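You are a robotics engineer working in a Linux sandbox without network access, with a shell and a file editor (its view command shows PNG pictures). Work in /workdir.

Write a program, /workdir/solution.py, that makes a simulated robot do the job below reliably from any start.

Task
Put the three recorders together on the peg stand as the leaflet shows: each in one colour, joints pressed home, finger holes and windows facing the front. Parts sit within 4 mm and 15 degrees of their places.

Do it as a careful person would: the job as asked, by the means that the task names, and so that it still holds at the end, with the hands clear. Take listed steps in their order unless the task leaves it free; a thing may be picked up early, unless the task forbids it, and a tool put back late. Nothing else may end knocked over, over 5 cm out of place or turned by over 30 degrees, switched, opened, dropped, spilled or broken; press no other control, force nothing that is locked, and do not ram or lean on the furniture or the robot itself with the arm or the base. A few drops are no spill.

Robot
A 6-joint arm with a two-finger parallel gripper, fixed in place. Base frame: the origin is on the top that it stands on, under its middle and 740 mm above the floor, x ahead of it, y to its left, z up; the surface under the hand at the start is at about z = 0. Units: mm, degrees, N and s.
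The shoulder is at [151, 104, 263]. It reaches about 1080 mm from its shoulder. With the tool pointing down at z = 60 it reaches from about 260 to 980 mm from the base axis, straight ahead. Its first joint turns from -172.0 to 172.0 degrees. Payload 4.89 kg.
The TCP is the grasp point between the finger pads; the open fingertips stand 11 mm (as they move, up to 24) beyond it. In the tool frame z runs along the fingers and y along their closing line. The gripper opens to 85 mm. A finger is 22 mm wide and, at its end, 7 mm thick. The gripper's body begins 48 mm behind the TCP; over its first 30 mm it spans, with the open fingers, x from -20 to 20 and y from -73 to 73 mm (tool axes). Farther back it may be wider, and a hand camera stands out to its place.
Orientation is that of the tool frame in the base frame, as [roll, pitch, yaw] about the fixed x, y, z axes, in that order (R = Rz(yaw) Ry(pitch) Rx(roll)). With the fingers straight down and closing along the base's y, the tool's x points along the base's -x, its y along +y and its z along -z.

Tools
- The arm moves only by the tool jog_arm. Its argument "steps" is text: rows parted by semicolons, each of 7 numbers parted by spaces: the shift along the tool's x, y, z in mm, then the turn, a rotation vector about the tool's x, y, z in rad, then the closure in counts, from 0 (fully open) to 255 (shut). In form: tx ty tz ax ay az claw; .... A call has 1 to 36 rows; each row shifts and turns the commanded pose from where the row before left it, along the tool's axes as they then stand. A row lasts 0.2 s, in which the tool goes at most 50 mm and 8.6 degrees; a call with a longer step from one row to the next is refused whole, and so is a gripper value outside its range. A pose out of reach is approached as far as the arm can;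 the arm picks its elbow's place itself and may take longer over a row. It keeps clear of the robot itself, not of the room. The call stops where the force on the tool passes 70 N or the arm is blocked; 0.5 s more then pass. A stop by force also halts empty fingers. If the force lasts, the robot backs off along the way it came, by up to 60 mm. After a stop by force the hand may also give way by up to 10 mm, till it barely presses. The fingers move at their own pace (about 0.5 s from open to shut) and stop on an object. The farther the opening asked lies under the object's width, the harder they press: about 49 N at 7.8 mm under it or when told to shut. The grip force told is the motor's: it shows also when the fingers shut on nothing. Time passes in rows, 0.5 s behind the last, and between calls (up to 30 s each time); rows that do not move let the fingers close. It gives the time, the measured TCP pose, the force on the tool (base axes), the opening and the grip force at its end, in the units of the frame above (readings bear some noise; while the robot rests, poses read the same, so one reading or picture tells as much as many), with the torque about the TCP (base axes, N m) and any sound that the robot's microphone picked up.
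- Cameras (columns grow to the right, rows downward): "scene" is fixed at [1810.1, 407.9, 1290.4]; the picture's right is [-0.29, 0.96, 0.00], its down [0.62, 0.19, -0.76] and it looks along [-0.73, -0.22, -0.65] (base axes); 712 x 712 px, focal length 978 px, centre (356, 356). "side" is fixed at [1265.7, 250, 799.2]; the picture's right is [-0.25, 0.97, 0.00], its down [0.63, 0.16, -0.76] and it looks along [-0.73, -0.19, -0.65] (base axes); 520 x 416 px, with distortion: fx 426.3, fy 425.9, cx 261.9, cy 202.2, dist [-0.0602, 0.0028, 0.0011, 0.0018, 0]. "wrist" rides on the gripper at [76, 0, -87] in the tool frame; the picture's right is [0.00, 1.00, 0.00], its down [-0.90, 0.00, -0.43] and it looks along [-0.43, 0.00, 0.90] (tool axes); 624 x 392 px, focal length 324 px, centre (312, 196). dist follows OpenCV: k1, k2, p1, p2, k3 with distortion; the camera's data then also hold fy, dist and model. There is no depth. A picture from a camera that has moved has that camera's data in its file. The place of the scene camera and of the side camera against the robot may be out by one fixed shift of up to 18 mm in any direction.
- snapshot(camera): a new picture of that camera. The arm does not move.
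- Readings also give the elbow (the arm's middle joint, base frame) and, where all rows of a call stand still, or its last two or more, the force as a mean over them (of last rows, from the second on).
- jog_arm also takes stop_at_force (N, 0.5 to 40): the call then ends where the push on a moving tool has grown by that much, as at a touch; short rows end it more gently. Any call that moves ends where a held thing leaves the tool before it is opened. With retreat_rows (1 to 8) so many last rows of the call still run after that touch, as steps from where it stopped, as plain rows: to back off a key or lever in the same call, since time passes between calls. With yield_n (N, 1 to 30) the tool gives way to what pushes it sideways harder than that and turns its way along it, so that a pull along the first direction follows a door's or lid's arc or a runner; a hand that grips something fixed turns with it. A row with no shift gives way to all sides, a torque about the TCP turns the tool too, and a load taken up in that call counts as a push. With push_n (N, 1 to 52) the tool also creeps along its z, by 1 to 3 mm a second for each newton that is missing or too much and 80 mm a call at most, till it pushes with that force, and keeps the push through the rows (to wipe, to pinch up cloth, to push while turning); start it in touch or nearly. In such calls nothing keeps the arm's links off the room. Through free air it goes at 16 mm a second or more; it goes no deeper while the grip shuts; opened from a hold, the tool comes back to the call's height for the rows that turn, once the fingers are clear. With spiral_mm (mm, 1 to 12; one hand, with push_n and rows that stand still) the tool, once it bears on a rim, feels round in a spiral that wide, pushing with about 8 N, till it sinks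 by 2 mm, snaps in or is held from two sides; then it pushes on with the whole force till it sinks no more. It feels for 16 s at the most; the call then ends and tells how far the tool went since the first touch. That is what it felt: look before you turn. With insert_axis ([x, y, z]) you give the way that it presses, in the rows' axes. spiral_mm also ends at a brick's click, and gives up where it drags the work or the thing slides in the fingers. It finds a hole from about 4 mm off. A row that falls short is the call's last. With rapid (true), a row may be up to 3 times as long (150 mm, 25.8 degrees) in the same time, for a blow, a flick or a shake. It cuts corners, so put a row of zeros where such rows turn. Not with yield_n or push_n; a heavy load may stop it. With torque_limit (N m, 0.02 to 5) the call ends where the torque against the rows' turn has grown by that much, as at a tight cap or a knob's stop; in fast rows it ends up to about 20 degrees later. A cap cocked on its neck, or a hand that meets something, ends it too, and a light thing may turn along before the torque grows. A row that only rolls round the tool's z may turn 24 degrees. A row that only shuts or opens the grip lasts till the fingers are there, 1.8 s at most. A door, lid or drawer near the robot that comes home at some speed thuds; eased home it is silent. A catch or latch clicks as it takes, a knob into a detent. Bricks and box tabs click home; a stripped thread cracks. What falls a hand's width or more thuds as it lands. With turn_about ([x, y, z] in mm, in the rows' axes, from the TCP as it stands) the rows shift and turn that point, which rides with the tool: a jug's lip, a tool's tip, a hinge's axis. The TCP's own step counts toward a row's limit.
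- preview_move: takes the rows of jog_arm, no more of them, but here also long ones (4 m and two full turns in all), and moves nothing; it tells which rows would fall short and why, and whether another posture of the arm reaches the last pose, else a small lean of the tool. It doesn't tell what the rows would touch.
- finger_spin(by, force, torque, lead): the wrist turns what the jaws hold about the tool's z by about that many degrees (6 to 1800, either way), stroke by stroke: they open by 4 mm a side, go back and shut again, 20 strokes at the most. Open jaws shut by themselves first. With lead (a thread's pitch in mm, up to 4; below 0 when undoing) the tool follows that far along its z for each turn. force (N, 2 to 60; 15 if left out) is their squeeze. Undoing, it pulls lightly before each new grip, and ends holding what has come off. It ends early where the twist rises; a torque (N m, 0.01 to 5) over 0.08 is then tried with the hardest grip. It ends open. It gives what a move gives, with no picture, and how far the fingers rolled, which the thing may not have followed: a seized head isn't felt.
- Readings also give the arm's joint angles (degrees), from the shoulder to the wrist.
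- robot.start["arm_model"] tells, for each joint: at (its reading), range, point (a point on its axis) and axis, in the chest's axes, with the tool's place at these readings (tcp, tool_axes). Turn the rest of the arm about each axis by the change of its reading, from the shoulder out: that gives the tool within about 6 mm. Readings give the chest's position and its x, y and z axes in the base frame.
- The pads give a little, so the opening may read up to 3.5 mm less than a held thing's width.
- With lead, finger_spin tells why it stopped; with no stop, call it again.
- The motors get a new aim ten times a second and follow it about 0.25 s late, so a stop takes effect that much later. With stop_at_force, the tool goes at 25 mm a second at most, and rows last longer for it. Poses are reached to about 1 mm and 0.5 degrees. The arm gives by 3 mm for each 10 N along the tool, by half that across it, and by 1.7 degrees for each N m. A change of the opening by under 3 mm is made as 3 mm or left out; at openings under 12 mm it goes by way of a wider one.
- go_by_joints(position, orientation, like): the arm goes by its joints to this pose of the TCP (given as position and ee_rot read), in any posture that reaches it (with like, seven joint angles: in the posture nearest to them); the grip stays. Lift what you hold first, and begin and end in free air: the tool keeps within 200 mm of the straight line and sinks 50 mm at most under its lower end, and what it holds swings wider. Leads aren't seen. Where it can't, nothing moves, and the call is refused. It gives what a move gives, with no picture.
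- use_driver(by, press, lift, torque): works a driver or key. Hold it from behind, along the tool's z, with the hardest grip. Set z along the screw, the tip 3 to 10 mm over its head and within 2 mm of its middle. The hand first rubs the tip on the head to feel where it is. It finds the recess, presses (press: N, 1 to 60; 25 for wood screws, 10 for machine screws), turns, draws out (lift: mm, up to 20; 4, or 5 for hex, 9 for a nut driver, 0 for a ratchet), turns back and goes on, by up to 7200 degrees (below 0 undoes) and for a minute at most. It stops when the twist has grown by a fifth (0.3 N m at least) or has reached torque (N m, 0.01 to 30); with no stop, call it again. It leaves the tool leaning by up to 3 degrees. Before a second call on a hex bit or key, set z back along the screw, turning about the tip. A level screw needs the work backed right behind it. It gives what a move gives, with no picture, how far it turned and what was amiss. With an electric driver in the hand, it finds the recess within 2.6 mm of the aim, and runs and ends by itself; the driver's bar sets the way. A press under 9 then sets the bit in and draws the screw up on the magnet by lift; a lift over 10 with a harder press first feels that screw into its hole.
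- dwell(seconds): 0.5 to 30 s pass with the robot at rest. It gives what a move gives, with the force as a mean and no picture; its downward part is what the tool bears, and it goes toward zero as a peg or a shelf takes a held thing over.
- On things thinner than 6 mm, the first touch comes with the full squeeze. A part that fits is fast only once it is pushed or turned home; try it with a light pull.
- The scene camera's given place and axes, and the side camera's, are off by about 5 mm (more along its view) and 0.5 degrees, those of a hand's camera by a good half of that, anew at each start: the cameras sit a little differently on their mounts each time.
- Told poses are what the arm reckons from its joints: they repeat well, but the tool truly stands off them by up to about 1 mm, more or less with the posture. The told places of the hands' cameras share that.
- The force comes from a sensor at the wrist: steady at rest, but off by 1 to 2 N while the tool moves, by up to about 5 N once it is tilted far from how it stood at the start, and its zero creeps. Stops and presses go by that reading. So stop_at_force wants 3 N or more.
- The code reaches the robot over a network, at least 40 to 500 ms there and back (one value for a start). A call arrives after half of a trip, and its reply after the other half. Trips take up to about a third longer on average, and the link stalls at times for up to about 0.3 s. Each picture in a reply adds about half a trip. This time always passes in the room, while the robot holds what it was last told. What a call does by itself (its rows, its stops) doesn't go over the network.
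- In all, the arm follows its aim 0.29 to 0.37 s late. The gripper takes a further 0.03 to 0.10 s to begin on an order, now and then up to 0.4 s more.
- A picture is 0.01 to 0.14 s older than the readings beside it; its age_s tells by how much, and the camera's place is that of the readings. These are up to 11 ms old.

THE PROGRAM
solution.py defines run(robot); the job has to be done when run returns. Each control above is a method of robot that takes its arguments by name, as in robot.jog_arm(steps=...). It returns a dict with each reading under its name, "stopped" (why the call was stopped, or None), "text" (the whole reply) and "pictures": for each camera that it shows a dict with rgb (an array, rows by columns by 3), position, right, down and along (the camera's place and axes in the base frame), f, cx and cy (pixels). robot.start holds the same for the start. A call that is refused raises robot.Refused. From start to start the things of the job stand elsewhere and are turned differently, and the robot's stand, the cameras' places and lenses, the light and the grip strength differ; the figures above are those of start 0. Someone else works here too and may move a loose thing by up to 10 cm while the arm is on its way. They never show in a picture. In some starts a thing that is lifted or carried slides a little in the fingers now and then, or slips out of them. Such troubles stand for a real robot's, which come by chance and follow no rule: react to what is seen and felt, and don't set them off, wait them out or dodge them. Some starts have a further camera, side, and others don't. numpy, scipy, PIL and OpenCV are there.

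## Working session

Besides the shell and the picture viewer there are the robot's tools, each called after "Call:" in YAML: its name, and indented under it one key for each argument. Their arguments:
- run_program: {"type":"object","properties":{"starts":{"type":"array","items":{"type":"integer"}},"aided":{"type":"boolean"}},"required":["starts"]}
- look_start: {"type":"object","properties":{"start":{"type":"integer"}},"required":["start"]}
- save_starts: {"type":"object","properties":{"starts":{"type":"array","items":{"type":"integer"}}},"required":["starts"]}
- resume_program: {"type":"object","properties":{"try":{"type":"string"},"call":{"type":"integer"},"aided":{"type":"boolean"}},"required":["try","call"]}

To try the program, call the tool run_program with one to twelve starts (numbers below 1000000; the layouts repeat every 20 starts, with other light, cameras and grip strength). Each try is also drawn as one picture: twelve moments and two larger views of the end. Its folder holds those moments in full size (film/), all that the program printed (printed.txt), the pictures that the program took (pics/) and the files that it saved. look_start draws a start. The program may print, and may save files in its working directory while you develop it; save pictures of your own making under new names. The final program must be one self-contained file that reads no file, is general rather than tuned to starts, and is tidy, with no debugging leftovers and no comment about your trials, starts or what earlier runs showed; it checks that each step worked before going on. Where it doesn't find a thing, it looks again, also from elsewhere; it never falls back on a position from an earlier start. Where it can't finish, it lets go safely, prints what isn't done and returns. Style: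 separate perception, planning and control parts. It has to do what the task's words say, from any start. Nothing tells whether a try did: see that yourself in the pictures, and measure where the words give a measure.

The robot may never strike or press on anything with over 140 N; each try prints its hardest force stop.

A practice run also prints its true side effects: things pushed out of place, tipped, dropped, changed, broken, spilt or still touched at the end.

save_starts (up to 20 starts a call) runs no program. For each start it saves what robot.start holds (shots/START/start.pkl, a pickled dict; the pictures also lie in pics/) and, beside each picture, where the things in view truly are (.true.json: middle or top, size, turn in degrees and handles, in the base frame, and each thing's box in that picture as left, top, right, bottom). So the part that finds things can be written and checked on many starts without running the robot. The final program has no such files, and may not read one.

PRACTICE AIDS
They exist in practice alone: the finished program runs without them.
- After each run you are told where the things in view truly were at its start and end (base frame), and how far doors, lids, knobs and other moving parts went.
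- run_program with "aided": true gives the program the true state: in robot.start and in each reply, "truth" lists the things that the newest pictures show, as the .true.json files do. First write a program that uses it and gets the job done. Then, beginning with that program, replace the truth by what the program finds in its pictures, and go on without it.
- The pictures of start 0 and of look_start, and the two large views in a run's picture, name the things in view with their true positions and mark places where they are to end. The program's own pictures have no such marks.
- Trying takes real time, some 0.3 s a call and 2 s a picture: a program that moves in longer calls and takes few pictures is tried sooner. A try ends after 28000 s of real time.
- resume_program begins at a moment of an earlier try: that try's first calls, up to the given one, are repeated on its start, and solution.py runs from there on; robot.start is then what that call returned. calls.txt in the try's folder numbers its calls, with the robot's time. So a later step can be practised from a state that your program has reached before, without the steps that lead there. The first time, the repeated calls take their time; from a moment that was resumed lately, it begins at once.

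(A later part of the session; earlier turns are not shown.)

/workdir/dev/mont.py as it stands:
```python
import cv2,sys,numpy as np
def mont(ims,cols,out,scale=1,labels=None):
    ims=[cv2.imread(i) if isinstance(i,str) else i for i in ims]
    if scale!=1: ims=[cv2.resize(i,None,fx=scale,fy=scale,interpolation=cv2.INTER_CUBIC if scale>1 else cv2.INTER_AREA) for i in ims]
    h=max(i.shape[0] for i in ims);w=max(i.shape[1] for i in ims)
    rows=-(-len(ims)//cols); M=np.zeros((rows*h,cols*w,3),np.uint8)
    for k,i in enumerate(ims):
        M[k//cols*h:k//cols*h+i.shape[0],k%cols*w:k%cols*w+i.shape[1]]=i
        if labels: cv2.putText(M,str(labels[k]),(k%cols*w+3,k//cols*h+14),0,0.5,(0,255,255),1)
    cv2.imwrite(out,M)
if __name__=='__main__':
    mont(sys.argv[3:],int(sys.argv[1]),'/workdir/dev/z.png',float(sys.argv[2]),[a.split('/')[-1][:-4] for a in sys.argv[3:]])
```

Call:
run_program:
  starts: [2020,2021,2024,2025,2026,2027,2028,2031,381246,507733,664091,829958]

```text
start 2020: the program ran to its end; ended at 884 s after 388 calls; force stops 0; side effects: none; picture: runs/043_start2020/film.png
truly, at the start (base frame, mm): recorder peg stand middle [459.0, 165.0, 49.0], turned 33.0 degrees; recorder foot joint middle [607.0, 361.0, 43.0], turned -16.0 degrees; recorder foot joint middle [406.0, -116.0, 43.0], turned 91.0 degrees; recorder foot joint middle [465.0, -80.0, 43.0], turned -4.0 degrees; recorder middle joint middle [384.0, -216.0, 96.0], turned 61.0 degrees; recorder head joint middle [504.0, -143.0, 76.0], turned 81.0 degrees; recorder middle joint middle [754.0, 419.0, 96.0], turned 94.0 degrees; recorder head joint middle [663.0, 313.0, 76.0], turned 74.0 degrees; recorder middle joint middle [444.0, -179.0, 96.0], turned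 -24.0 degrees; recorder head joint middle [652.0, 414.0, 76.0], turned 9.0 degrees; drying board middle [425.0, -148.0, 21.0], turned 31.0 degrees; leaflet middle [383.0, 370.0, 133.0], turned 45.0 degrees
truly, at the end (base frame, mm): recorder peg stand middle [459.0, 165.0, 49.0], turned 33.0 degrees; recorder foot joint middle [375.0, 119.0, 54.0], turned 31.0 degrees; recorder foot joint middle [454.0, 172.0, 54.0], turned 36.0 degrees; recorder foot joint middle [534.0, 224.0, 54.0], turned 39.0 degrees; recorder middle joint middle [375.0, 119.0, 154.0], turned 31.0 degrees; recorder head joint middle [375.0, 119.0, 284.0], turned 32.0 degrees; recorder middle joint middle [454.0, 172.0, 154.0], turned 33.0 degrees; recorder head joint middle [454.0, 172.0, 284.0], turned 31.0 degrees; recorder middle joint middle [534.0, 224.0, 154.0], turned 33.0 degrees; recorder head joint middle [534.0, 224.0, 284.0], turned 32.0 degrees
blue middle joint: it is no longer where it was

start 2021: the program ran to its end; ended at 1043 s after 457 calls; force stops 0; side effects: none; picture: runs/043_start2021/film.png
truly, at the start (base frame, mm): recorder peg stand middle [412.0, -408.0, 49.0], turned 47.0 degrees; recorder foot joint middle [477.0, -186.0, 43.0], turned 41.0 degrees; recorder foot joint middle [344.0, -737.0, 43.0], turned 148.0 degrees; recorder foot joint middle [347.0, -667.0, 43.0], turned 53.0 degrees; recorder middle joint middle [416.0, -809.0, 96.0], turned 118.0 degrees; recorder head joint middle [421.0, -669.0, 76.0], turned 138.0 degrees; recorder middle joint middle [510.0, -31.0, 96.0], turned 151.0 degrees; recorder head joint middle [549.0, -147.0, 26.0], turned -109.0 degrees; recorder middle joint middle [418.0, -739.0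, 96.0], turned 33.0 degrees; recorder head joint middle [458.0, -119.0, 76.0], turned 66.0 degrees; drying board middle [493.0, -109.0, 21.0], turned 106.0 degrees; leaflet middle [145.0, -375.0, 133.0], turned 89.0 degrees; pin cap middle [380.0, 40.0, 7.0], turned 90.0 degrees; pin cap middle [415.0, 40.0, 7.0], turned 90.0 degrees; pin cap middle [345.0, 40.0, 7.0], turned 90.0 degrees; pin cap middle [450.0, 40.0, 7.0], turned 90.0 degrees
truly, at the end (base frame, mm): recorder peg stand middle [412.0, -408.0, 49.0], turned 47.0 degrees; recorder foot joint middle [341.0, -472.0, 54.0], turned 49.0 degrees; recorder foot joint middle [405.0, -402.0, 54.0], turned 45.0 degrees; recorder foot joint middle [470.0, -333.0, 54.0], turned 47.0 degrees; recorder middle joint middle [341.0, -472.0, 154.0], turned 52.0 degrees; recorder head joint middle [341.0, -472.0, 284.0], turned 53.0 degrees; recorder middle joint middle [405.0, -402.0, 154.0], turned 51.0 degrees; recorder head joint middle [405.0, -402.0, 284.0], turned 52.0 degrees; recorder middle joint middle [470.0, -333.0, 154.0], turned 52.0 degrees; recorder head joint middle [470.0, -333.0, 284.0], turned 50.0 degrees
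ivory head joint: it is no longer where it was

start 2024: the program ran to its end; ended at 1037 s after 452 calls; force stops 0; side effects: none; picture: runs/043_start2024/film.png
truly, at the start (base frame, mm): recorder peg stand middle [537.0, -413.0, 49.0], turned 8.0 degrees; recorder foot joint middle [393.0, -283.0, 43.0], turned 32.0 degrees; recorder foot joint middle [392.0, -696.0, 43.0], turned 149.0 degrees; recorder foot joint middle [393.0, -626.0, 43.0], turned 54.0 degrees; recorder middle joint middle [464.0, -768.0, 96.0], turned 119.0 degrees; recorder head joint middle [467.0, -628.0, 76.0], turned 139.0 degrees; recorder middle joint middle [449.0, -135.0, 96.0], turned 142.0 degrees; recorder head joint middle [465.0, -257.0, 26.0], turned 15.0 degrees; recorder middle joint middle [466.0, -698.0, 96.0], turned 34.0 degrees; recorder head joint middle [385.0, -213.0, 76.0], turned 57.0 degrees; drying board middle [421.0, -209.0, 21.0], turned 97.0 degrees; pin cap middle [550.0, 40.0, 7.0], turned 90.0 degrees; pin cap middle [515.0, 40.0, 7.0], turned 90.0 degrees; pin cap middle [585.0, 40.0, 7.0], turned 90.0 degrees; pin cap middle [480.0, 40.0, 7.0], turned 90.0 degrees; pin cap middle [445.0, 40.0, 7.0], turned 90.0 degrees
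truly, at the end (base frame, mm): recorder peg stand middle [537.0, -413.0, 49.0], turned 8.0 degrees; recorder foot joint middle [441.0, -418.0, 54.0], turned 10.0 degrees; recorder foot joint middle [536.0, -405.0, 54.0], turned 7.0 degrees; recorder foot joint middle [630.0, -392.0, 54.0], turned 8.0 degrees; recorder middle joint middle [441.0, -418.0, 154.0], turned 9.0 degrees; recorder head joint middle [441.0, -418.0, 284.0], turned 9.0 degrees; recorder middle joint middle [536.0, -405.0, 154.0], turned 10.0 degrees; recorder head joint middle [536.0, -405.0, 284.0], turned 10.0 degrees; recorder middle joint middle [630.0, -392.0, 154.0], turned 10.0 degrees; recorder head joint middle [630.0, -392.0, 284.0], turned 10.0 degrees

start 2025: the program ran to its end; ended at 1273 s after 500 calls; force stops 0; side effects: none; picture: runs/043_start2025/film.png
truly, at the start (base frame, mm): recorder peg stand middle [513.0, 174.0, 49.0], turned 45.0 degrees; recorder foot joint middle [773.0, 124.0, 43.0], turned 3.0 degrees; recorder foot joint middle [443.0, -164.0, 43.0], turned -47.0 degrees; recorder foot joint middle [509.0, -117.0, 43.0], turned -13.0 degrees; recorder middle joint middle [408.0, -239.0, 96.0], turned 52.0 degrees; recorder head joint middle [537.0, -185.0, 76.0], turned 72.0 degrees; recorder middle joint middle [893.0, 227.0, 96.0], turned 113.0 degrees; recorder head joint middle [842.0, 117.0, 28.0], turned 105.0 degrees; recorder middle joint middle [472.0, -212.0, 96.0], turned -33.0 degrees; recorder head joint middle [799.0, 189.0, 76.0], turned 28.0 degrees; drying board middle [458.0, -178.0, 21.0], turned 22.0 degrees
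truly, at the end (base frame, mm): recorder peg stand middle [513.0, 174.0, 49.0], turned 45.0 degrees; recorder foot joint middle [440.0, 113.0, 54.0], turned 46.0 degrees; recorder foot joint middle [508.0, 180.0, 54.0], turned 38.0 degrees; recorder foot joint middle [575.0, 248.0, 54.0], turned 45.0 degrees; recorder middle joint middle [440.0, 113.0, 154.0], turned 45.0 degrees; recorder head joint middle [440.0, 113.0, 284.0], turned 46.0 degrees; recorder middle joint middle [508.0, 180.0, 154.0], turned 46.0 degrees; recorder head joint middle [508.0, 180.0, 284.0], turned 45.0 degrees; recorder middle joint middle [575.0, 248.0, 154.0], turned 51.0 degrees; recorder head joint middle [575.0, 248.0, 284.0], turned 45.0 degrees
red middle joint: the arm was stopped (stopped in row 26: the held thing left the tool; the commanded pose is now the measured one)
red middle joint: it is no longer where it was

start 2026: the program ran to its end; ended at 1087 s after 469 calls; force stops 0; side effects: none; picture: runs/043_start2026/film.png
truly, at the start (base frame, mm): recorder peg stand middle [538.0, 161.0, 49.0], turned 26.0 degrees; recorder foot joint middle [718.0, 302.0, 43.0], turned -179.0 degrees; recorder foot joint middle [481.0, -113.0, 43.0], turned 108.0 degrees; recorder foot joint middle [528.0, -61.0, 43.0], turned 13.0 degrees; recorder middle joint middle [488.0, -215.0, 96.0], turned 78.0 degrees; recorder head joint middle [582.0, -111.0, 76.0], turned 98.0 degrees; recorder middle joint middle [867.0, 357.0, 96.0], turned 101.0 degrees; recorder head joint middle [788.0, 242.0, 76.0], turned 81.0 degrees; recorder middle joint middle [535.0, -163.0, 96.0], turned -7.0 degrees; recorder head joint middle [766.0, 341.0, 76.0],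 turned 16.0 degrees; leaflet middle [313.0, 270.0, 133.0], turned 46.0 degrees
truly, at the end (base frame, mm): recorder peg stand middle [538.0, 161.0, 49.0], turned 26.0 degrees; recorder foot joint middle [449.0, 126.0, 54.0], turned 26.0 degrees; recorder foot joint middle [535.0, 169.0, 54.0], turned 26.0 degrees; recorder foot joint middle [620.0, 211.0, 54.0], turned 29.0 degrees; recorder middle joint middle [449.0, 126.0, 154.0], turned 27.0 degrees; recorder head joint middle [449.0, 126.0, 284.0], turned 27.0 degrees; recorder middle joint middle [535.0, 169.0, 154.0], turned 26.0 degrees; recorder head joint middle [535.0, 169.0, 284.0], turned 26.0 degrees; recorder middle joint middle [620.0, 211.0, 154.0], turned 26.0 degrees; recorder head joint middle [620.0, 211.0, 284.0], turned 26.0 degrees
ivory middle joint: it is no longer where it was

start 2027: the program ran to its end; ended at 1230 s after 492 calls; force stops 0; side effects: none; picture: runs/043_start2027/film.png
truly, at the start (base frame, mm): recorder peg stand middle [617.0, 78.0, 49.0], turned -39.0 degrees; recorder foot joint middle [793.0, 228.0, 43.0], turned -47.0 degrees; recorder foot joint middle [375.0, -142.0, 43.0], turned 116.0 degrees; recorder foot joint middle [414.0, -84.0, 43.0], turned 21.0 degrees; recorder middle joint middle [396.0, -242.0, 96.0], turned 86.0 degrees; recorder head joint middle [475.0, -126.0, 76.0], turned 106.0 degrees; recorder middle joint middle [949.0, 202.0, 96.0], turned 63.0 degrees; recorder head joint middle [795.0, 160.0, 25.0], turned -45.0 degrees; recorder middle joint middle [436.0, -184.0, 96.0], turned 1.0 degrees; recorder head joint middle [859.0, 250.0, 76.0], turned -22.0 degrees; leaflet middle [470.0, 319.0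, 133.0], turned 48.0 degrees; patch chart middle [194.0, 386.0, 170.0], turned -135.0 degrees
truly, at the end (base frame, mm): recorder peg stand middle [617.0, 78.0, 49.0], turned -39.0 degrees; recorder foot joint middle [548.0, 143.0, 54.0], turned -36.0 degrees; recorder foot joint middle [622.0, 84.0, 54.0], turned -39.0 degrees; recorder foot joint middle [696.0, 25.0, 54.0], turned -35.0 degrees; recorder middle joint middle [548.0, 143.0, 154.0], turned -39.0 degrees; recorder head joint middle [548.0, 143.0, 284.0], turned -38.0 degrees; recorder middle joint middle [622.0, 84.0, 154.0], turned -38.0 degrees; recorder head joint middle [622.0, 85.0, 284.0], turned -38.0 degrees; recorder middle joint middle [696.0, 25.0, 154.0], turned -38.0 degrees; recorder head joint middle [696.0, 25.0, 284.0], turned -38.0 degrees

start 2028: the program ran to its end; ended at 1014 s after 417 calls; force stops 0; side effects: none; picture: runs/043_start2028/film.png
truly, at the start (base frame, mm): recorder peg stand middle [445.0, 68.0, 49.0], turned 128.0 degrees; recorder foot joint middle [513.0, 323.0, 43.0], turned -23.0 degrees; recorder foot joint middle [370.0, -160.0, 43.0], turned 79.0 degrees; recorder foot joint middle [436.0, -138.0, 43.0], turned -16.0 degrees; recorder middle joint middle [327.0, -253.0, 96.0], turned 49.0 degrees; recorder head joint middle [463.0, -184.0, 26.0], turned -112.0 degrees; recorder middle joint middle [666.0, 362.0, 96.0], turned 87.0 degrees; recorder head joint middle [562.0, 268.0, 76.0], turned 67.0 degrees; recorder middle joint middle [394.0, -231.0, 96.0], turned -36.0 degrees; recorder head joint middle [565.0, 370.0, 76.0], turned 2.0 degrees; drying board middle [382.0, -195.0, 21.0], turned 19.0 degrees
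truly, at the end (base frame, mm): recorder peg stand middle [445.0, 68.0, 49.0], turned 128.0 degrees; recorder foot joint middle [498.0, -12.0, 54.0], turned 128.0 degrees; recorder foot joint middle [439.0, 63.0, 54.0], turned 125.0 degrees; recorder foot joint middle [380.0, 138.0, 54.0], turned 130.0 degrees; recorder middle joint middle [498.0, -12.0, 154.0], turned 128.0 degrees; recorder head joint middle [498.0, -11.0, 284.0], turned 127.0 degrees; recorder middle joint middle [439.0, 63.0, 154.0], turned 128.0 degrees; recorder head joint middle [439.0, 63.0, 284.0], turned 128.0 degrees; recorder middle joint middle [380.0, 138.0, 154.0], turned 127.0 degrees; recorder head joint middle [380.0, 138.0, 284.0], turned 127.0 degrees; leaflet middle [311.0, 348.0, 133.0], turned 42.0 degrees

start 2031: the program ran to its end; ended at 997 s after 469 calls; force stops 0; side effects: none; picture: runs/043_start2031/film.png
truly, at the start (base frame, mm): recorder peg stand middle [563.0, -51.0, 49.0], turned 176.0 degrees; recorder foot joint middle [439.0, 172.0, 43.0], turned 58.0 degrees; recorder foot joint middle [785.0, -218.0, 43.0], turned 162.0 degrees; recorder foot joint middle [770.0, -149.0, 43.0], turned 67.0 degrees; recorder middle joint middle [872.0, -270.0, 96.0], turned 132.0 degrees; recorder head joint middle [842.0, -133.0, 76.0], turned 152.0 degrees; recorder middle joint middle [424.0, 330.0, 96.0], turned 168.0 degrees; recorder head joint middle [500.0, 230.0, 26.0], turned -99.0 degrees; recorder middle joint middle [857.0, -202.0, 96.0], turned 47.0 degrees; recorder head joint middle [401.0, 231.0, 76.0], turned 83.0 degrees; leaflet middle [326.0, -193.0, 133.0], turned 130.0 degrees; patch chart middle [250.0, -443.0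, 170.0], turned -45.0 degrees; drying board middle [821.0, -210.0, 21.0], turned 102.0 degrees
truly, at the end (base frame, mm): recorder peg stand middle [563.0, -51.0, 49.0], turned 176.0 degrees; recorder foot joint middle [657.0, -66.0, 54.0], turned 172.0 degrees; recorder foot joint middle [563.0, -59.0, 54.0], turned 175.0 degrees; recorder foot joint middle [467.0, -51.0, 54.0], turned 173.0 degrees; recorder middle joint middle [657.0, -66.0, 154.0], turned 174.0 degrees; recorder head joint middle [657.0, -67.0, 284.0], turned 173.0 degrees; recorder middle joint middle [563.0, -59.0, 154.0], turned 174.0 degrees; recorder head joint middle [563.0, -59.0, 284.0], turned 173.0 degrees; recorder middle joint middle [467.0, -51.0, 154.0], turned 175.0 degrees; recorder head joint middle [467.0, -51.0, 284.0], turned 173.0 degrees

start 381246: the program ran to its end; ended at 1142 s after 528 calls; force stops 0; side effects: none; picture: runs/043_start381246/film.png
truly, at the start (base frame, mm): recorder peg stand middle [538.0, 161.0, 49.0], turned 26.0 degrees; recorder foot joint middle [718.0, 302.0, 43.0], turned -179.0 degrees; recorder foot joint middle [481.0, -113.0, 43.0], turned 108.0 degrees; recorder foot joint middle [528.0, -61.0, 43.0], turned 13.0 degrees; recorder middle joint middle [488.0, -215.0, 96.0], turned 78.0 degrees; recorder head joint middle [582.0, -111.0, 76.0], turned 98.0 degrees; recorder middle joint middle [867.0, 357.0, 96.0], turned 101.0 degrees; recorder head joint middle [788.0, 242.0, 76.0], turned 81.0 degrees; recorder middle joint middle [535.0, -163.0, 96.0], turned -7.0 degrees; recorder head joint middle [766.0, 341.0, 76.0], turned 16.0 degrees; leaflet middle [313.0, 270.0, 133.0], turned 46.0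 degrees; drying board middle [797.0, 320.0, 21.0], turned 56.0 degrees
truly, at the end (base frame, mm): recorder peg stand middle [538.0, 161.0, 49.0], turned 26.0 degrees; recorder foot joint middle [450.0, 127.0, 54.0], turned 24.0 degrees; recorder foot joint middle [535.0, 169.0, 54.0], turned 23.0 degrees; recorder foot joint middle [620.0, 211.0, 54.0], turned 26.0 degrees; recorder middle joint middle [450.0, 127.0, 154.0], turned 25.0 degrees; recorder head joint middle [450.0, 127.0, 284.0], turned 26.0 degrees; recorder middle joint middle [535.0, 169.0, 154.0], turned 21.0 degrees; recorder head joint middle [535.0, 169.0, 284.0], turned 23.0 degrees; recorder middle joint middle [620.0, 211.0, 154.0], turned 25.0 degrees; recorder head joint middle [620.0, 211.0, 284.0], turned 22.0 degrees
red middle joint: the arm was stopped (stopped in row 29: the held thing left the tool; the commanded pose is now the measured one)

start 507733: the program ran to its end; ended at 1186 s after 500 calls; force stops 0; side effects: none; picture: runs/043_start507733/film.png
truly, at the start (base frame, mm): recorder peg stand middle [673.0, 71.0, 49.0], turned 146.0 degrees; recorder foot joint middle [768.0, 195.0, 43.0], turned -25.0 degrees; recorder foot joint middle [371.0, -44.0, 43.0], turned 93.0 degrees; recorder foot joint middle [429.0, -5.0, 43.0], turned -2.0 degrees; recorder middle joint middle [353.0, -144.0, 96.0], turned 63.0 degrees; recorder head joint middle [470.0, -67.0, 76.0], turned 83.0 degrees; recorder middle joint middle [923.0, 228.0, 96.0], turned 85.0 degrees; recorder head joint middle [816.0, 138.0, 76.0], turned 65.0 degrees; recorder middle joint middle [411.0, -106.0, 96.0], turned -22.0 degrees; recorder head joint middle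 [822.0, 240.0, 76.0], turned 0.0 degrees; leaflet middle [358.0, 211.0, 133.0], turned 44.0 degrees; patch chart middle [194.0, 386.0, 170.0], turned -135.0 degrees; drying board middle [391.0, -75.0, 21.0], turned 33.0 degrees
truly, at the end (base frame, mm): recorder peg stand middle [673.0, 71.0, 49.0], turned 146.0 degrees; recorder foot joint middle [748.0, 12.0, 54.0], turned 144.0 degrees; recorder foot joint middle [669.0, 65.0, 54.0], turned 143.0 degrees; recorder foot joint middle [590.0, 118.0, 54.0], turned 145.0 degrees; recorder middle joint middle [748.0, 12.0, 154.0], turned 145.0 degrees; recorder head joint middle [748.0, 12.0, 284.0], turned 145.0 degrees; recorder middle joint middle [669.0, 65.0, 154.0], turned 144.0 degrees; recorder head joint middle [669.0, 65.0, 284.0], turned 142.0 degrees; recorder middle joint middle [590.0, 118.0, 154.0], turned 145.0 degrees; recorder head joint middle [591.0, 118.0, 284.0], turned 151.0 degrees

start 664091: the program ran to its end; ended at 1131 s after 473 calls; force stops 0; side effects: none; picture: runs/043_start664091/film.png
truly, at the start (base frame, mm): recorder peg stand middle [563.0, -51.0, 49.0], turned 176.0 degrees; recorder foot joint middle [439.0, 172.0, 43.0], turned 58.0 degrees; recorder foot joint middle [785.0, -218.0, 43.0], turned 162.0 degrees; recorder foot joint middle [770.0, -149.0, 43.0], turned 67.0 degrees; recorder middle joint middle [872.0, -270.0, 96.0], turned 132.0 degrees; recorder head joint middle [842.0, -133.0, 76.0], turned 152.0 degrees; recorder middle joint middle [424.0, 330.0, 96.0], turned 168.0 degrees; recorder head joint middle [500.0, 230.0, 26.0], turned -99.0 degrees; recorder middle joint middle [857.0, -202.0, 96.0], turned 47.0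 degrees; recorder head joint middle [401.0, 231.0, 76.0], turned 83.0 degrees; drying board middle [432.0, 251.0, 21.0], turned 123.0 degrees; pin cap middle [315.0, 371.0, 7.0], turned 135.0 degrees; pin cap middle [290.0, 346.0, 7.0], turned 135.0 degrees; resonator tube middle [270.0, 423.0, 26.0], turned 135.0 degrees; pin cap middle [265.0, 322.0, 7.0], turned 135.0 degrees; pin cap middle [240.0, 297.0, 7.0], turned 135.0 degrees
truly, at the end (base frame, mm): recorder peg stand middle [563.0, -51.0, 49.0], turned 176.0 degrees; recorder foot joint middle [657.0, -66.0, 54.0], turned 174.0 degrees; recorder foot joint middle [563.0, -58.0, 54.0], turned 176.0 degrees; recorder foot joint middle [468.0, -51.0, 54.0], turned 172.0 degrees; recorder middle joint middle [657.0, -66.0, 154.0], turned 173.0 degrees; recorder head joint middle [657.0, -66.0, 284.0], turned 174.0 degrees; recorder middle joint middle [563.0, -58.0, 154.0], turned 172.0 degrees; recorder head joint middle [563.0, -58.0, 284.0], turned 173.0 degrees; recorder middle joint middle [468.0, -51.0, 154.0], turned 174.0 degrees; recorder head joint middle [467.0, -50.0, 284.0], turned 173.0 degrees

start 829958: the program ran to its end; ended at 827 s after 367 calls; force stops 0; side effects: none; picture: runs/043_start829958/film.png
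truly, at the start (base frame, mm): recorder peg stand middle [440.0, 227.0, 49.0], turned 52.0 degrees; recorder foot joint middle [675.0, 362.0, 43.0], turned -32.0 degrees; recorder foot joint middle [472.0, -30.0, 43.0], turned 116.0 degrees; recorder foot joint middle [512.0, 28.0, 43.0], turned 21.0 degrees; recorder middle joint middle [495.0, -129.0, 96.0], turned 86.0 degrees; recorder head joint middle [573.0, -13.0, 76.0], turned 106.0 degrees; recorder middle joint middle [833.0, 376.0, 96.0], turned 78.0 degrees; recorder head joint middle [715.0, 300.0, 76.0], turned 58.0 degrees; recorder middle joint middle [534.0, -71.0, 96.0], turned 1.0 degrees; recorder head joint middle [734.0, 400.0, 76.0], turned -7.0 degrees; drying board middle [503.0, -51.0, 21.0], turned 56.0 degrees; leaflet middle [372.0, 458.0, 133.0], turned 47.0 degrees
truly, at the end (base frame, mm): recorder peg stand middle [440.0, 227.0, 49.0], turned 52.0 degrees; recorder foot joint middle [376.0, 157.0, 54.0], turned 52.0 degrees; recorder foot joint middle [434.0, 232.0, 54.0], turned 51.0 degrees; recorder foot joint middle [491.0, 306.0, 54.0], turned 53.0 degrees; recorder middle joint middle [376.0, 157.0, 154.0], turned 53.0 degrees; recorder head joint middle [376.0, 157.0, 284.0], turned 52.0 degrees; recorder middle joint middle [434.0, 232.0, 154.0], turned 53.0 degrees; recorder head joint middle [434.0, 232.0, 284.0], turned 53.0 degrees; recorder middle joint middle [492.0, 306.0, 154.0], turned 53.0 degrees; recorder head joint middle [492.0, 306.0, 284.0], turned 52.0 degrees
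```

```bash
cd /workdir && python3 -c "
import cv2,glob,sys
sys.path.insert(0,'dev')
from mont import mont
ds=sorted(glob.glob('runs/043_start*'))
ims=[sorted(glob.glob(d+'/pics/*wrist*.png'))[-1] for d in ds]
mont(ims,3,'dev/end043c.png',0.85,[d.split('start')[1] for d in ds])
"
for d in runs/043_start*; do echo "== $d"; cat $d/printed.txt; done
md5sum solution.py runs/04[23]_start*/solution.py | awk '{print $1}' | sort | uniq -c
grep -nE "open\(|pickle|imwrite|imread|truth|np\.load|np\.save|import " solution.py
grep -niE "start [0-9]|trial|earlier run|debug|TODO" solution.py
grep -n "print(" solution.py; python3 -m pyflakes solution.py 2>&1 | head
```

```text
== runs/043_start2020
blue middle joint: it is no longer where it was
== runs/043_start2021
ivory head joint: it is no longer where it was
== runs/043_start2024
== runs/043_start2025
red middle joint: the arm was stopped (stopped in row 26: the held thing left the tool; the commanded pose is now the measured one)
red middle joint: it is no longer where it was
== runs/043_start2026
ivory middle joint: it is no longer where it was
== runs/043_start2027
== runs/043_start2028
== runs/043_start2031
== runs/043_start381246
red middle joint: the arm was stopped (stopped in row 29: the held thing left the tool; the commanded pose is now the measured one)
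== runs/043_start507733
== runs/043_start664091
== runs/043_start829958
     25 b8608012d2fdeea99c684acc68271aac
6:import contextlib
7:import functools
8:import itertools
9:import math
10:from dataclasses import dataclass
12:import cv2
13:import numpy as np
14:from scipy import ndimage
15:from scipy.optimize import least_squares
16:from scipy.spatial.distance import cdist
17:from scipy.spatial.transform import Rotation
1846:    def open(self, gap):
1919:        self.arm.open(WIDE)
1935:        self.arm.open(WIDE)
2015:        arm.open(AJAR)
2027:            arm.open(AJAR)
2057:        self.arm.open(AJAR)
2115:        arm.open(AJAR)
2295:            self.arm.open(AJAR)
2322:                arm.open(max(AJAR, arm.gap))
2332:                print(*parts, trouble, sep=": ")
2372:                print(f"Not done: the {part} is not on the stand.")
2375:                print(f"Not done: a {card} is not back in its place.")
python3.13: No module named pyflakes
```

View /workdir/dev/end043c.png

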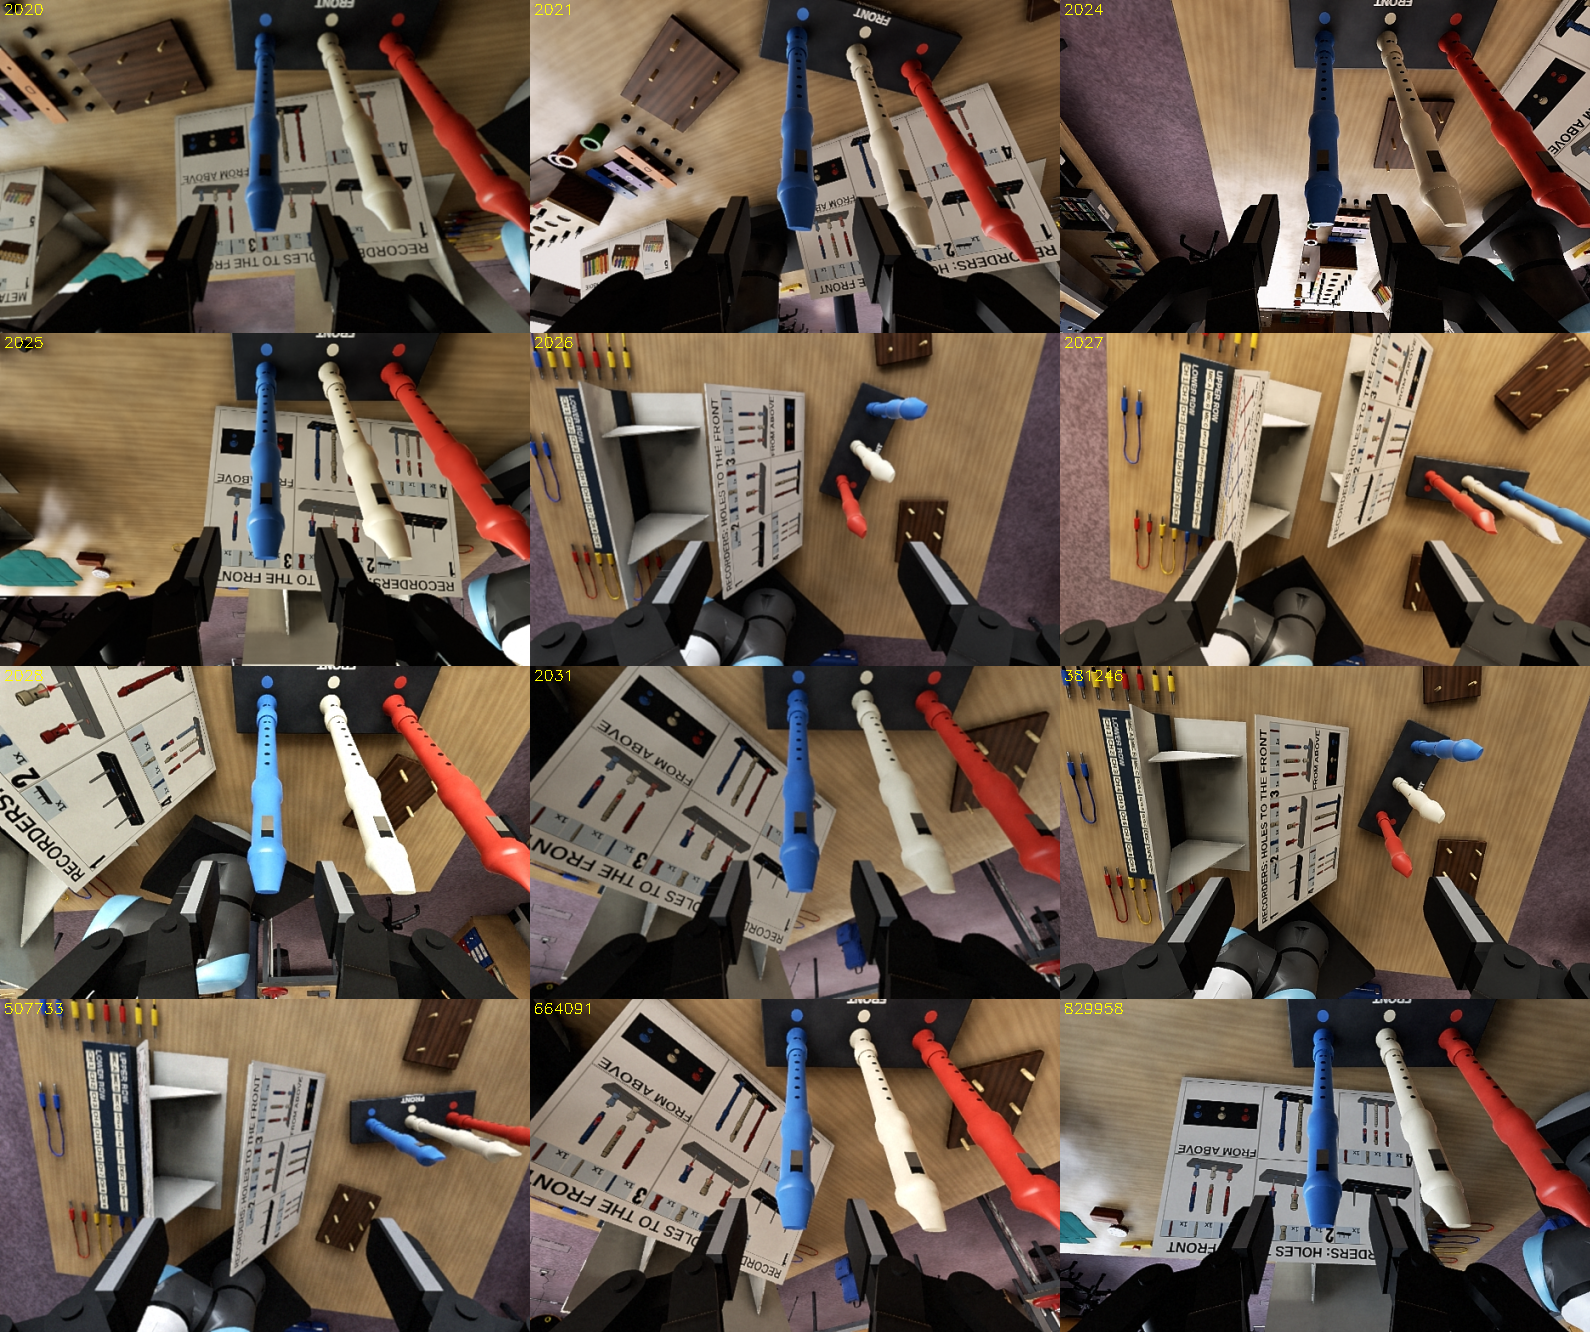

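```bash
cd /workdir && sed -n 1,5p solution.py && sed -n 1885,1995p solution.py && sed -n 2310,2381p solution.py
```

```text
"""Assemble three recorders on their peg stand: feet first, then middles, then heads.

Parts of this file: geometry and models, perception, planning, control, and the job itself.
Lengths are in mm, angles in degrees, forces in N. A pose is a 4 x 4 matrix in the base frame.
"""
    def reaches(self, viewpoint):
        """Try to go to a viewpoint; tells whether the camera got there."""
        if viewpoint is None:
            return False
        try:
            self.go(viewpoint)
        except self.troubles:
            return False
        return True

    def look(self):
        view = View(self.arm.picture(), self.scene.camera, self.arm.pose, self.arm.gap)
        self.scene.take_in(view)
        return view

    def look_around(self, centre, height, offset, count=5):
        """Go round a place, beginning at the nearer end of the ring, and yield the pictures."""
        poses = self.planner.ring(centre, height, offset, count)
        ways = [abs(self.kinematics.joints(pose) - self.arm.joints).max() for pose in poses]
        for pose in poses if ways[:1] < ways[-1:] else reversed(poses):
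            if self.reaches(self.planner.above(pose, self.arm.gap, self.hold)):
                yield self.look()

    def stand_clear(self):
        """Rise over all that may be on the table, and swing away from the robot's post."""
        arm, kinematics = self.arm, self.kinematics
        with contextlib.suppress(*self.troubles):
            arm.follow([shifted(arm.aim, max(CEILING + 30.0 - arm.aim[2, 3], 0.0) * UP)])
        joints = np.maximum(arm.joints, kinematics.low + 18.0)
        self.lookouts = list(self.planner.lookouts(joints[0]))
        arm.follow(kinematics.sweep(arm.joints, joints))

    def overview(self):
        """Look for cards from where the arm first stood, without swinging its shoulder."""
        self.arm.open(WIDE)
        self.scene.views = []
        for pose in self.lookouts:
            if self.reaches(pose):
                self.look()
        self.scene.find_cards(self.kinematics.shoulder)
        self.kinematics.keep_off(self.scene.card_rims())

    def find_stand(self, near):
        for place in self.planner.stations(near):
            if any(view.dots >= 2 for view in self.look_around(place, 440.0, 0.0, 4)):
                return
        raise Setback("the peg stand is nowhere to be seen")

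    def examine(self, centres, height=390.0):
        """Look at places from all sides, for boards, joints and free space."""
        self.arm.open(WIDE)
        views = [view for centre in centres for view in self.look_around(centre, height, height / 3)]
        if len(views) < 3:
            return
        for centre in centres:
            self.scene.find_boards(centre, 300.0)
        self.scene.find_joints(centres)
        for view in views:
            self.scene.carve(view)

    def survey(self):
        scene = self.scene
        self.find_stand(self.arm.pose[:3, 3])
        views = list(self.look_around(scene.stand.pose[:3, 3], 400.0, 100.0))
        if sum(view.dots >= 2 for view in views) < 2:
            raise Setback("the peg stand does not show well")
        centre = scene.stand.pose[:3, 3]
        scene.space = FreeSpace(centre, views)
        scene.find_boards(centre, 620.0)
        scene.find_cards(self.kinematics.shoulder)
        examined = [centre]
        for spare in self.planner.stations(centre)[:7]:
            if scene.missing():
                boards = [pose[:3, 3] for pose in scene.boards
                          if cdist([pose[:3, 3]], examined).min() > 100.0]
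                places = sorted(boards, key=self.kinematics.bearing) or [spare]
                self.examine(places)
                examined += places
        for view in views:
            scene.carve(view)

    def search(self, part):
        """Find a joint anew: from close by where it was last seen, then farther and farther off."""
        scene = self.scene
        part.lose()
        scene.views = []
        first = (scene.stand.pose[:3, 3] if part.last_seen is None else part.last_seen) * [1, 1, 0]
        stations = self.planner.stations(first)
        for places, height in (([first], 240.0), (stations, 390.0), (stations[:5], 300.0)):
            for place in places:
                self.examine([place], height)
                if part.pose is not None:
                    return
        raise Impasse("it is nowhere to be seen")

    def find_front(self, part):
        """Look at a standing joint from the likeliest sides until its holes show."""
        target = part.pose[:3, 3] + part.shape.marks[0][0] * UP
        untried = np.ones(len(FRONT_ANGLES), bool)
        while not part.front_known:
            promise = front_promise(part.evidence)
            if not untried.any():
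                part.pose = spun(make_pose(part.pose[:3, 3]), FRONT_ANGLES[np.argmax(promise)])
                return
            azimuth = FRONT_ANGLES[untried][np.argmax(promise[untried])]
            untried &= np.abs(wrap(FRONT_ANGLES - azimuth)) > 25.0
            if self.reaches(self.planner.close_view(target, azimuth, part)):
                self.confirm(part)

    def confirm(self, part):
        """Check in a new picture that a loose joint is where it was, and refine its pose."""
    # ---- The whole ----

    def recover(self):
        """After a setback: rise out of any touch, and note a joint that has left the fingers."""
        arm = self.arm
        if self.hold is not None and not arm.holding:
            self.hold.part.last_seen = arm.pose[:3, 3]
            self.hold = None
        if self.hold is not None:
            self.hold.misses += 1
        with contextlib.suppress(*self.troubles):
            if self.hold is None:
                arm.open(max(AJAR, arm.gap))
            arm.follow([self.planner.above(arm.aim, arm.gap, self.hold)], step=15.0)

    def attempt(self, step, *parts, tries=ATTEMPTS):
        """Do a step, going back to it after setbacks; tells whether it was done."""
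        for _ in range(tries):
            try:
                step(*parts)
                return True
            except Exception as trouble:
                print(*parts, trouble, sep=": ")
                self.recover()
                if isinstance(trouble, Impasse):
                    break
        return False

    def mount_all(self, shape):
        """Mount the joints of one kind whose seats are ready, those that stand first."""
        scene = self.scene
        ready = [part for part in scene.parts if part.shape is shape and not part.mounted
                 and all(lower.mounted for lower in scene.below(part))]
        for part in scene.parts if ready and shape is not FOOT else ():
            if part.pose is not None and not part.upright and self.planner.gets_harder(part):
                self.attempt(self.stand_up, part)
        for part in sorted(ready, key=lambda part: part.pose is None or not part.upright):
            self.attempt(self.mount, part)

    def assemble(self):
        self.attempt(self.stand_clear, tries=2)
        self.attempt(self.make_room, tries=2)
        heeded = len(self.scene.cards)
        if not self.attempt(self.survey):
            return
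        if len(self.scene.cards) > heeded:
            self.attempt(self.make_room, tries=2)
        for shape in SHAPES * 2:  # what is left over gets a second turn after the rest
            self.mount_all(shape)
        for part in self.scene.parts:
            if part.shape is HEAD and part.mounted:
                self.attempt(self.mount, part)

    def finish(self):
        """Leave whatever is still held, take the hand away and tell what is not done."""
        if self.hold is not None:
            self.attempt(lambda: self.hold is None or self.put_down())
        self.attempt(self.put_cards_back, tries=2)
        rise = max(480.0 - self.arm.aim[2, 3], 0.0)
        self.reaches(self.kinematics.within_reach(shifted(self.arm.aim, rise * UP)))
        for part in self.scene.parts:
            if not part.mounted:
                print(f"Not done: the {part} is not on the stand.")
        for card in self.scene.cards:
            if card.astray:
                print(f"Not done: a {card} is not back in its place.")


def run(robot):
    job = Job(robot)
    job.attempt(job.assemble, tries=1)
    job.finish()
```

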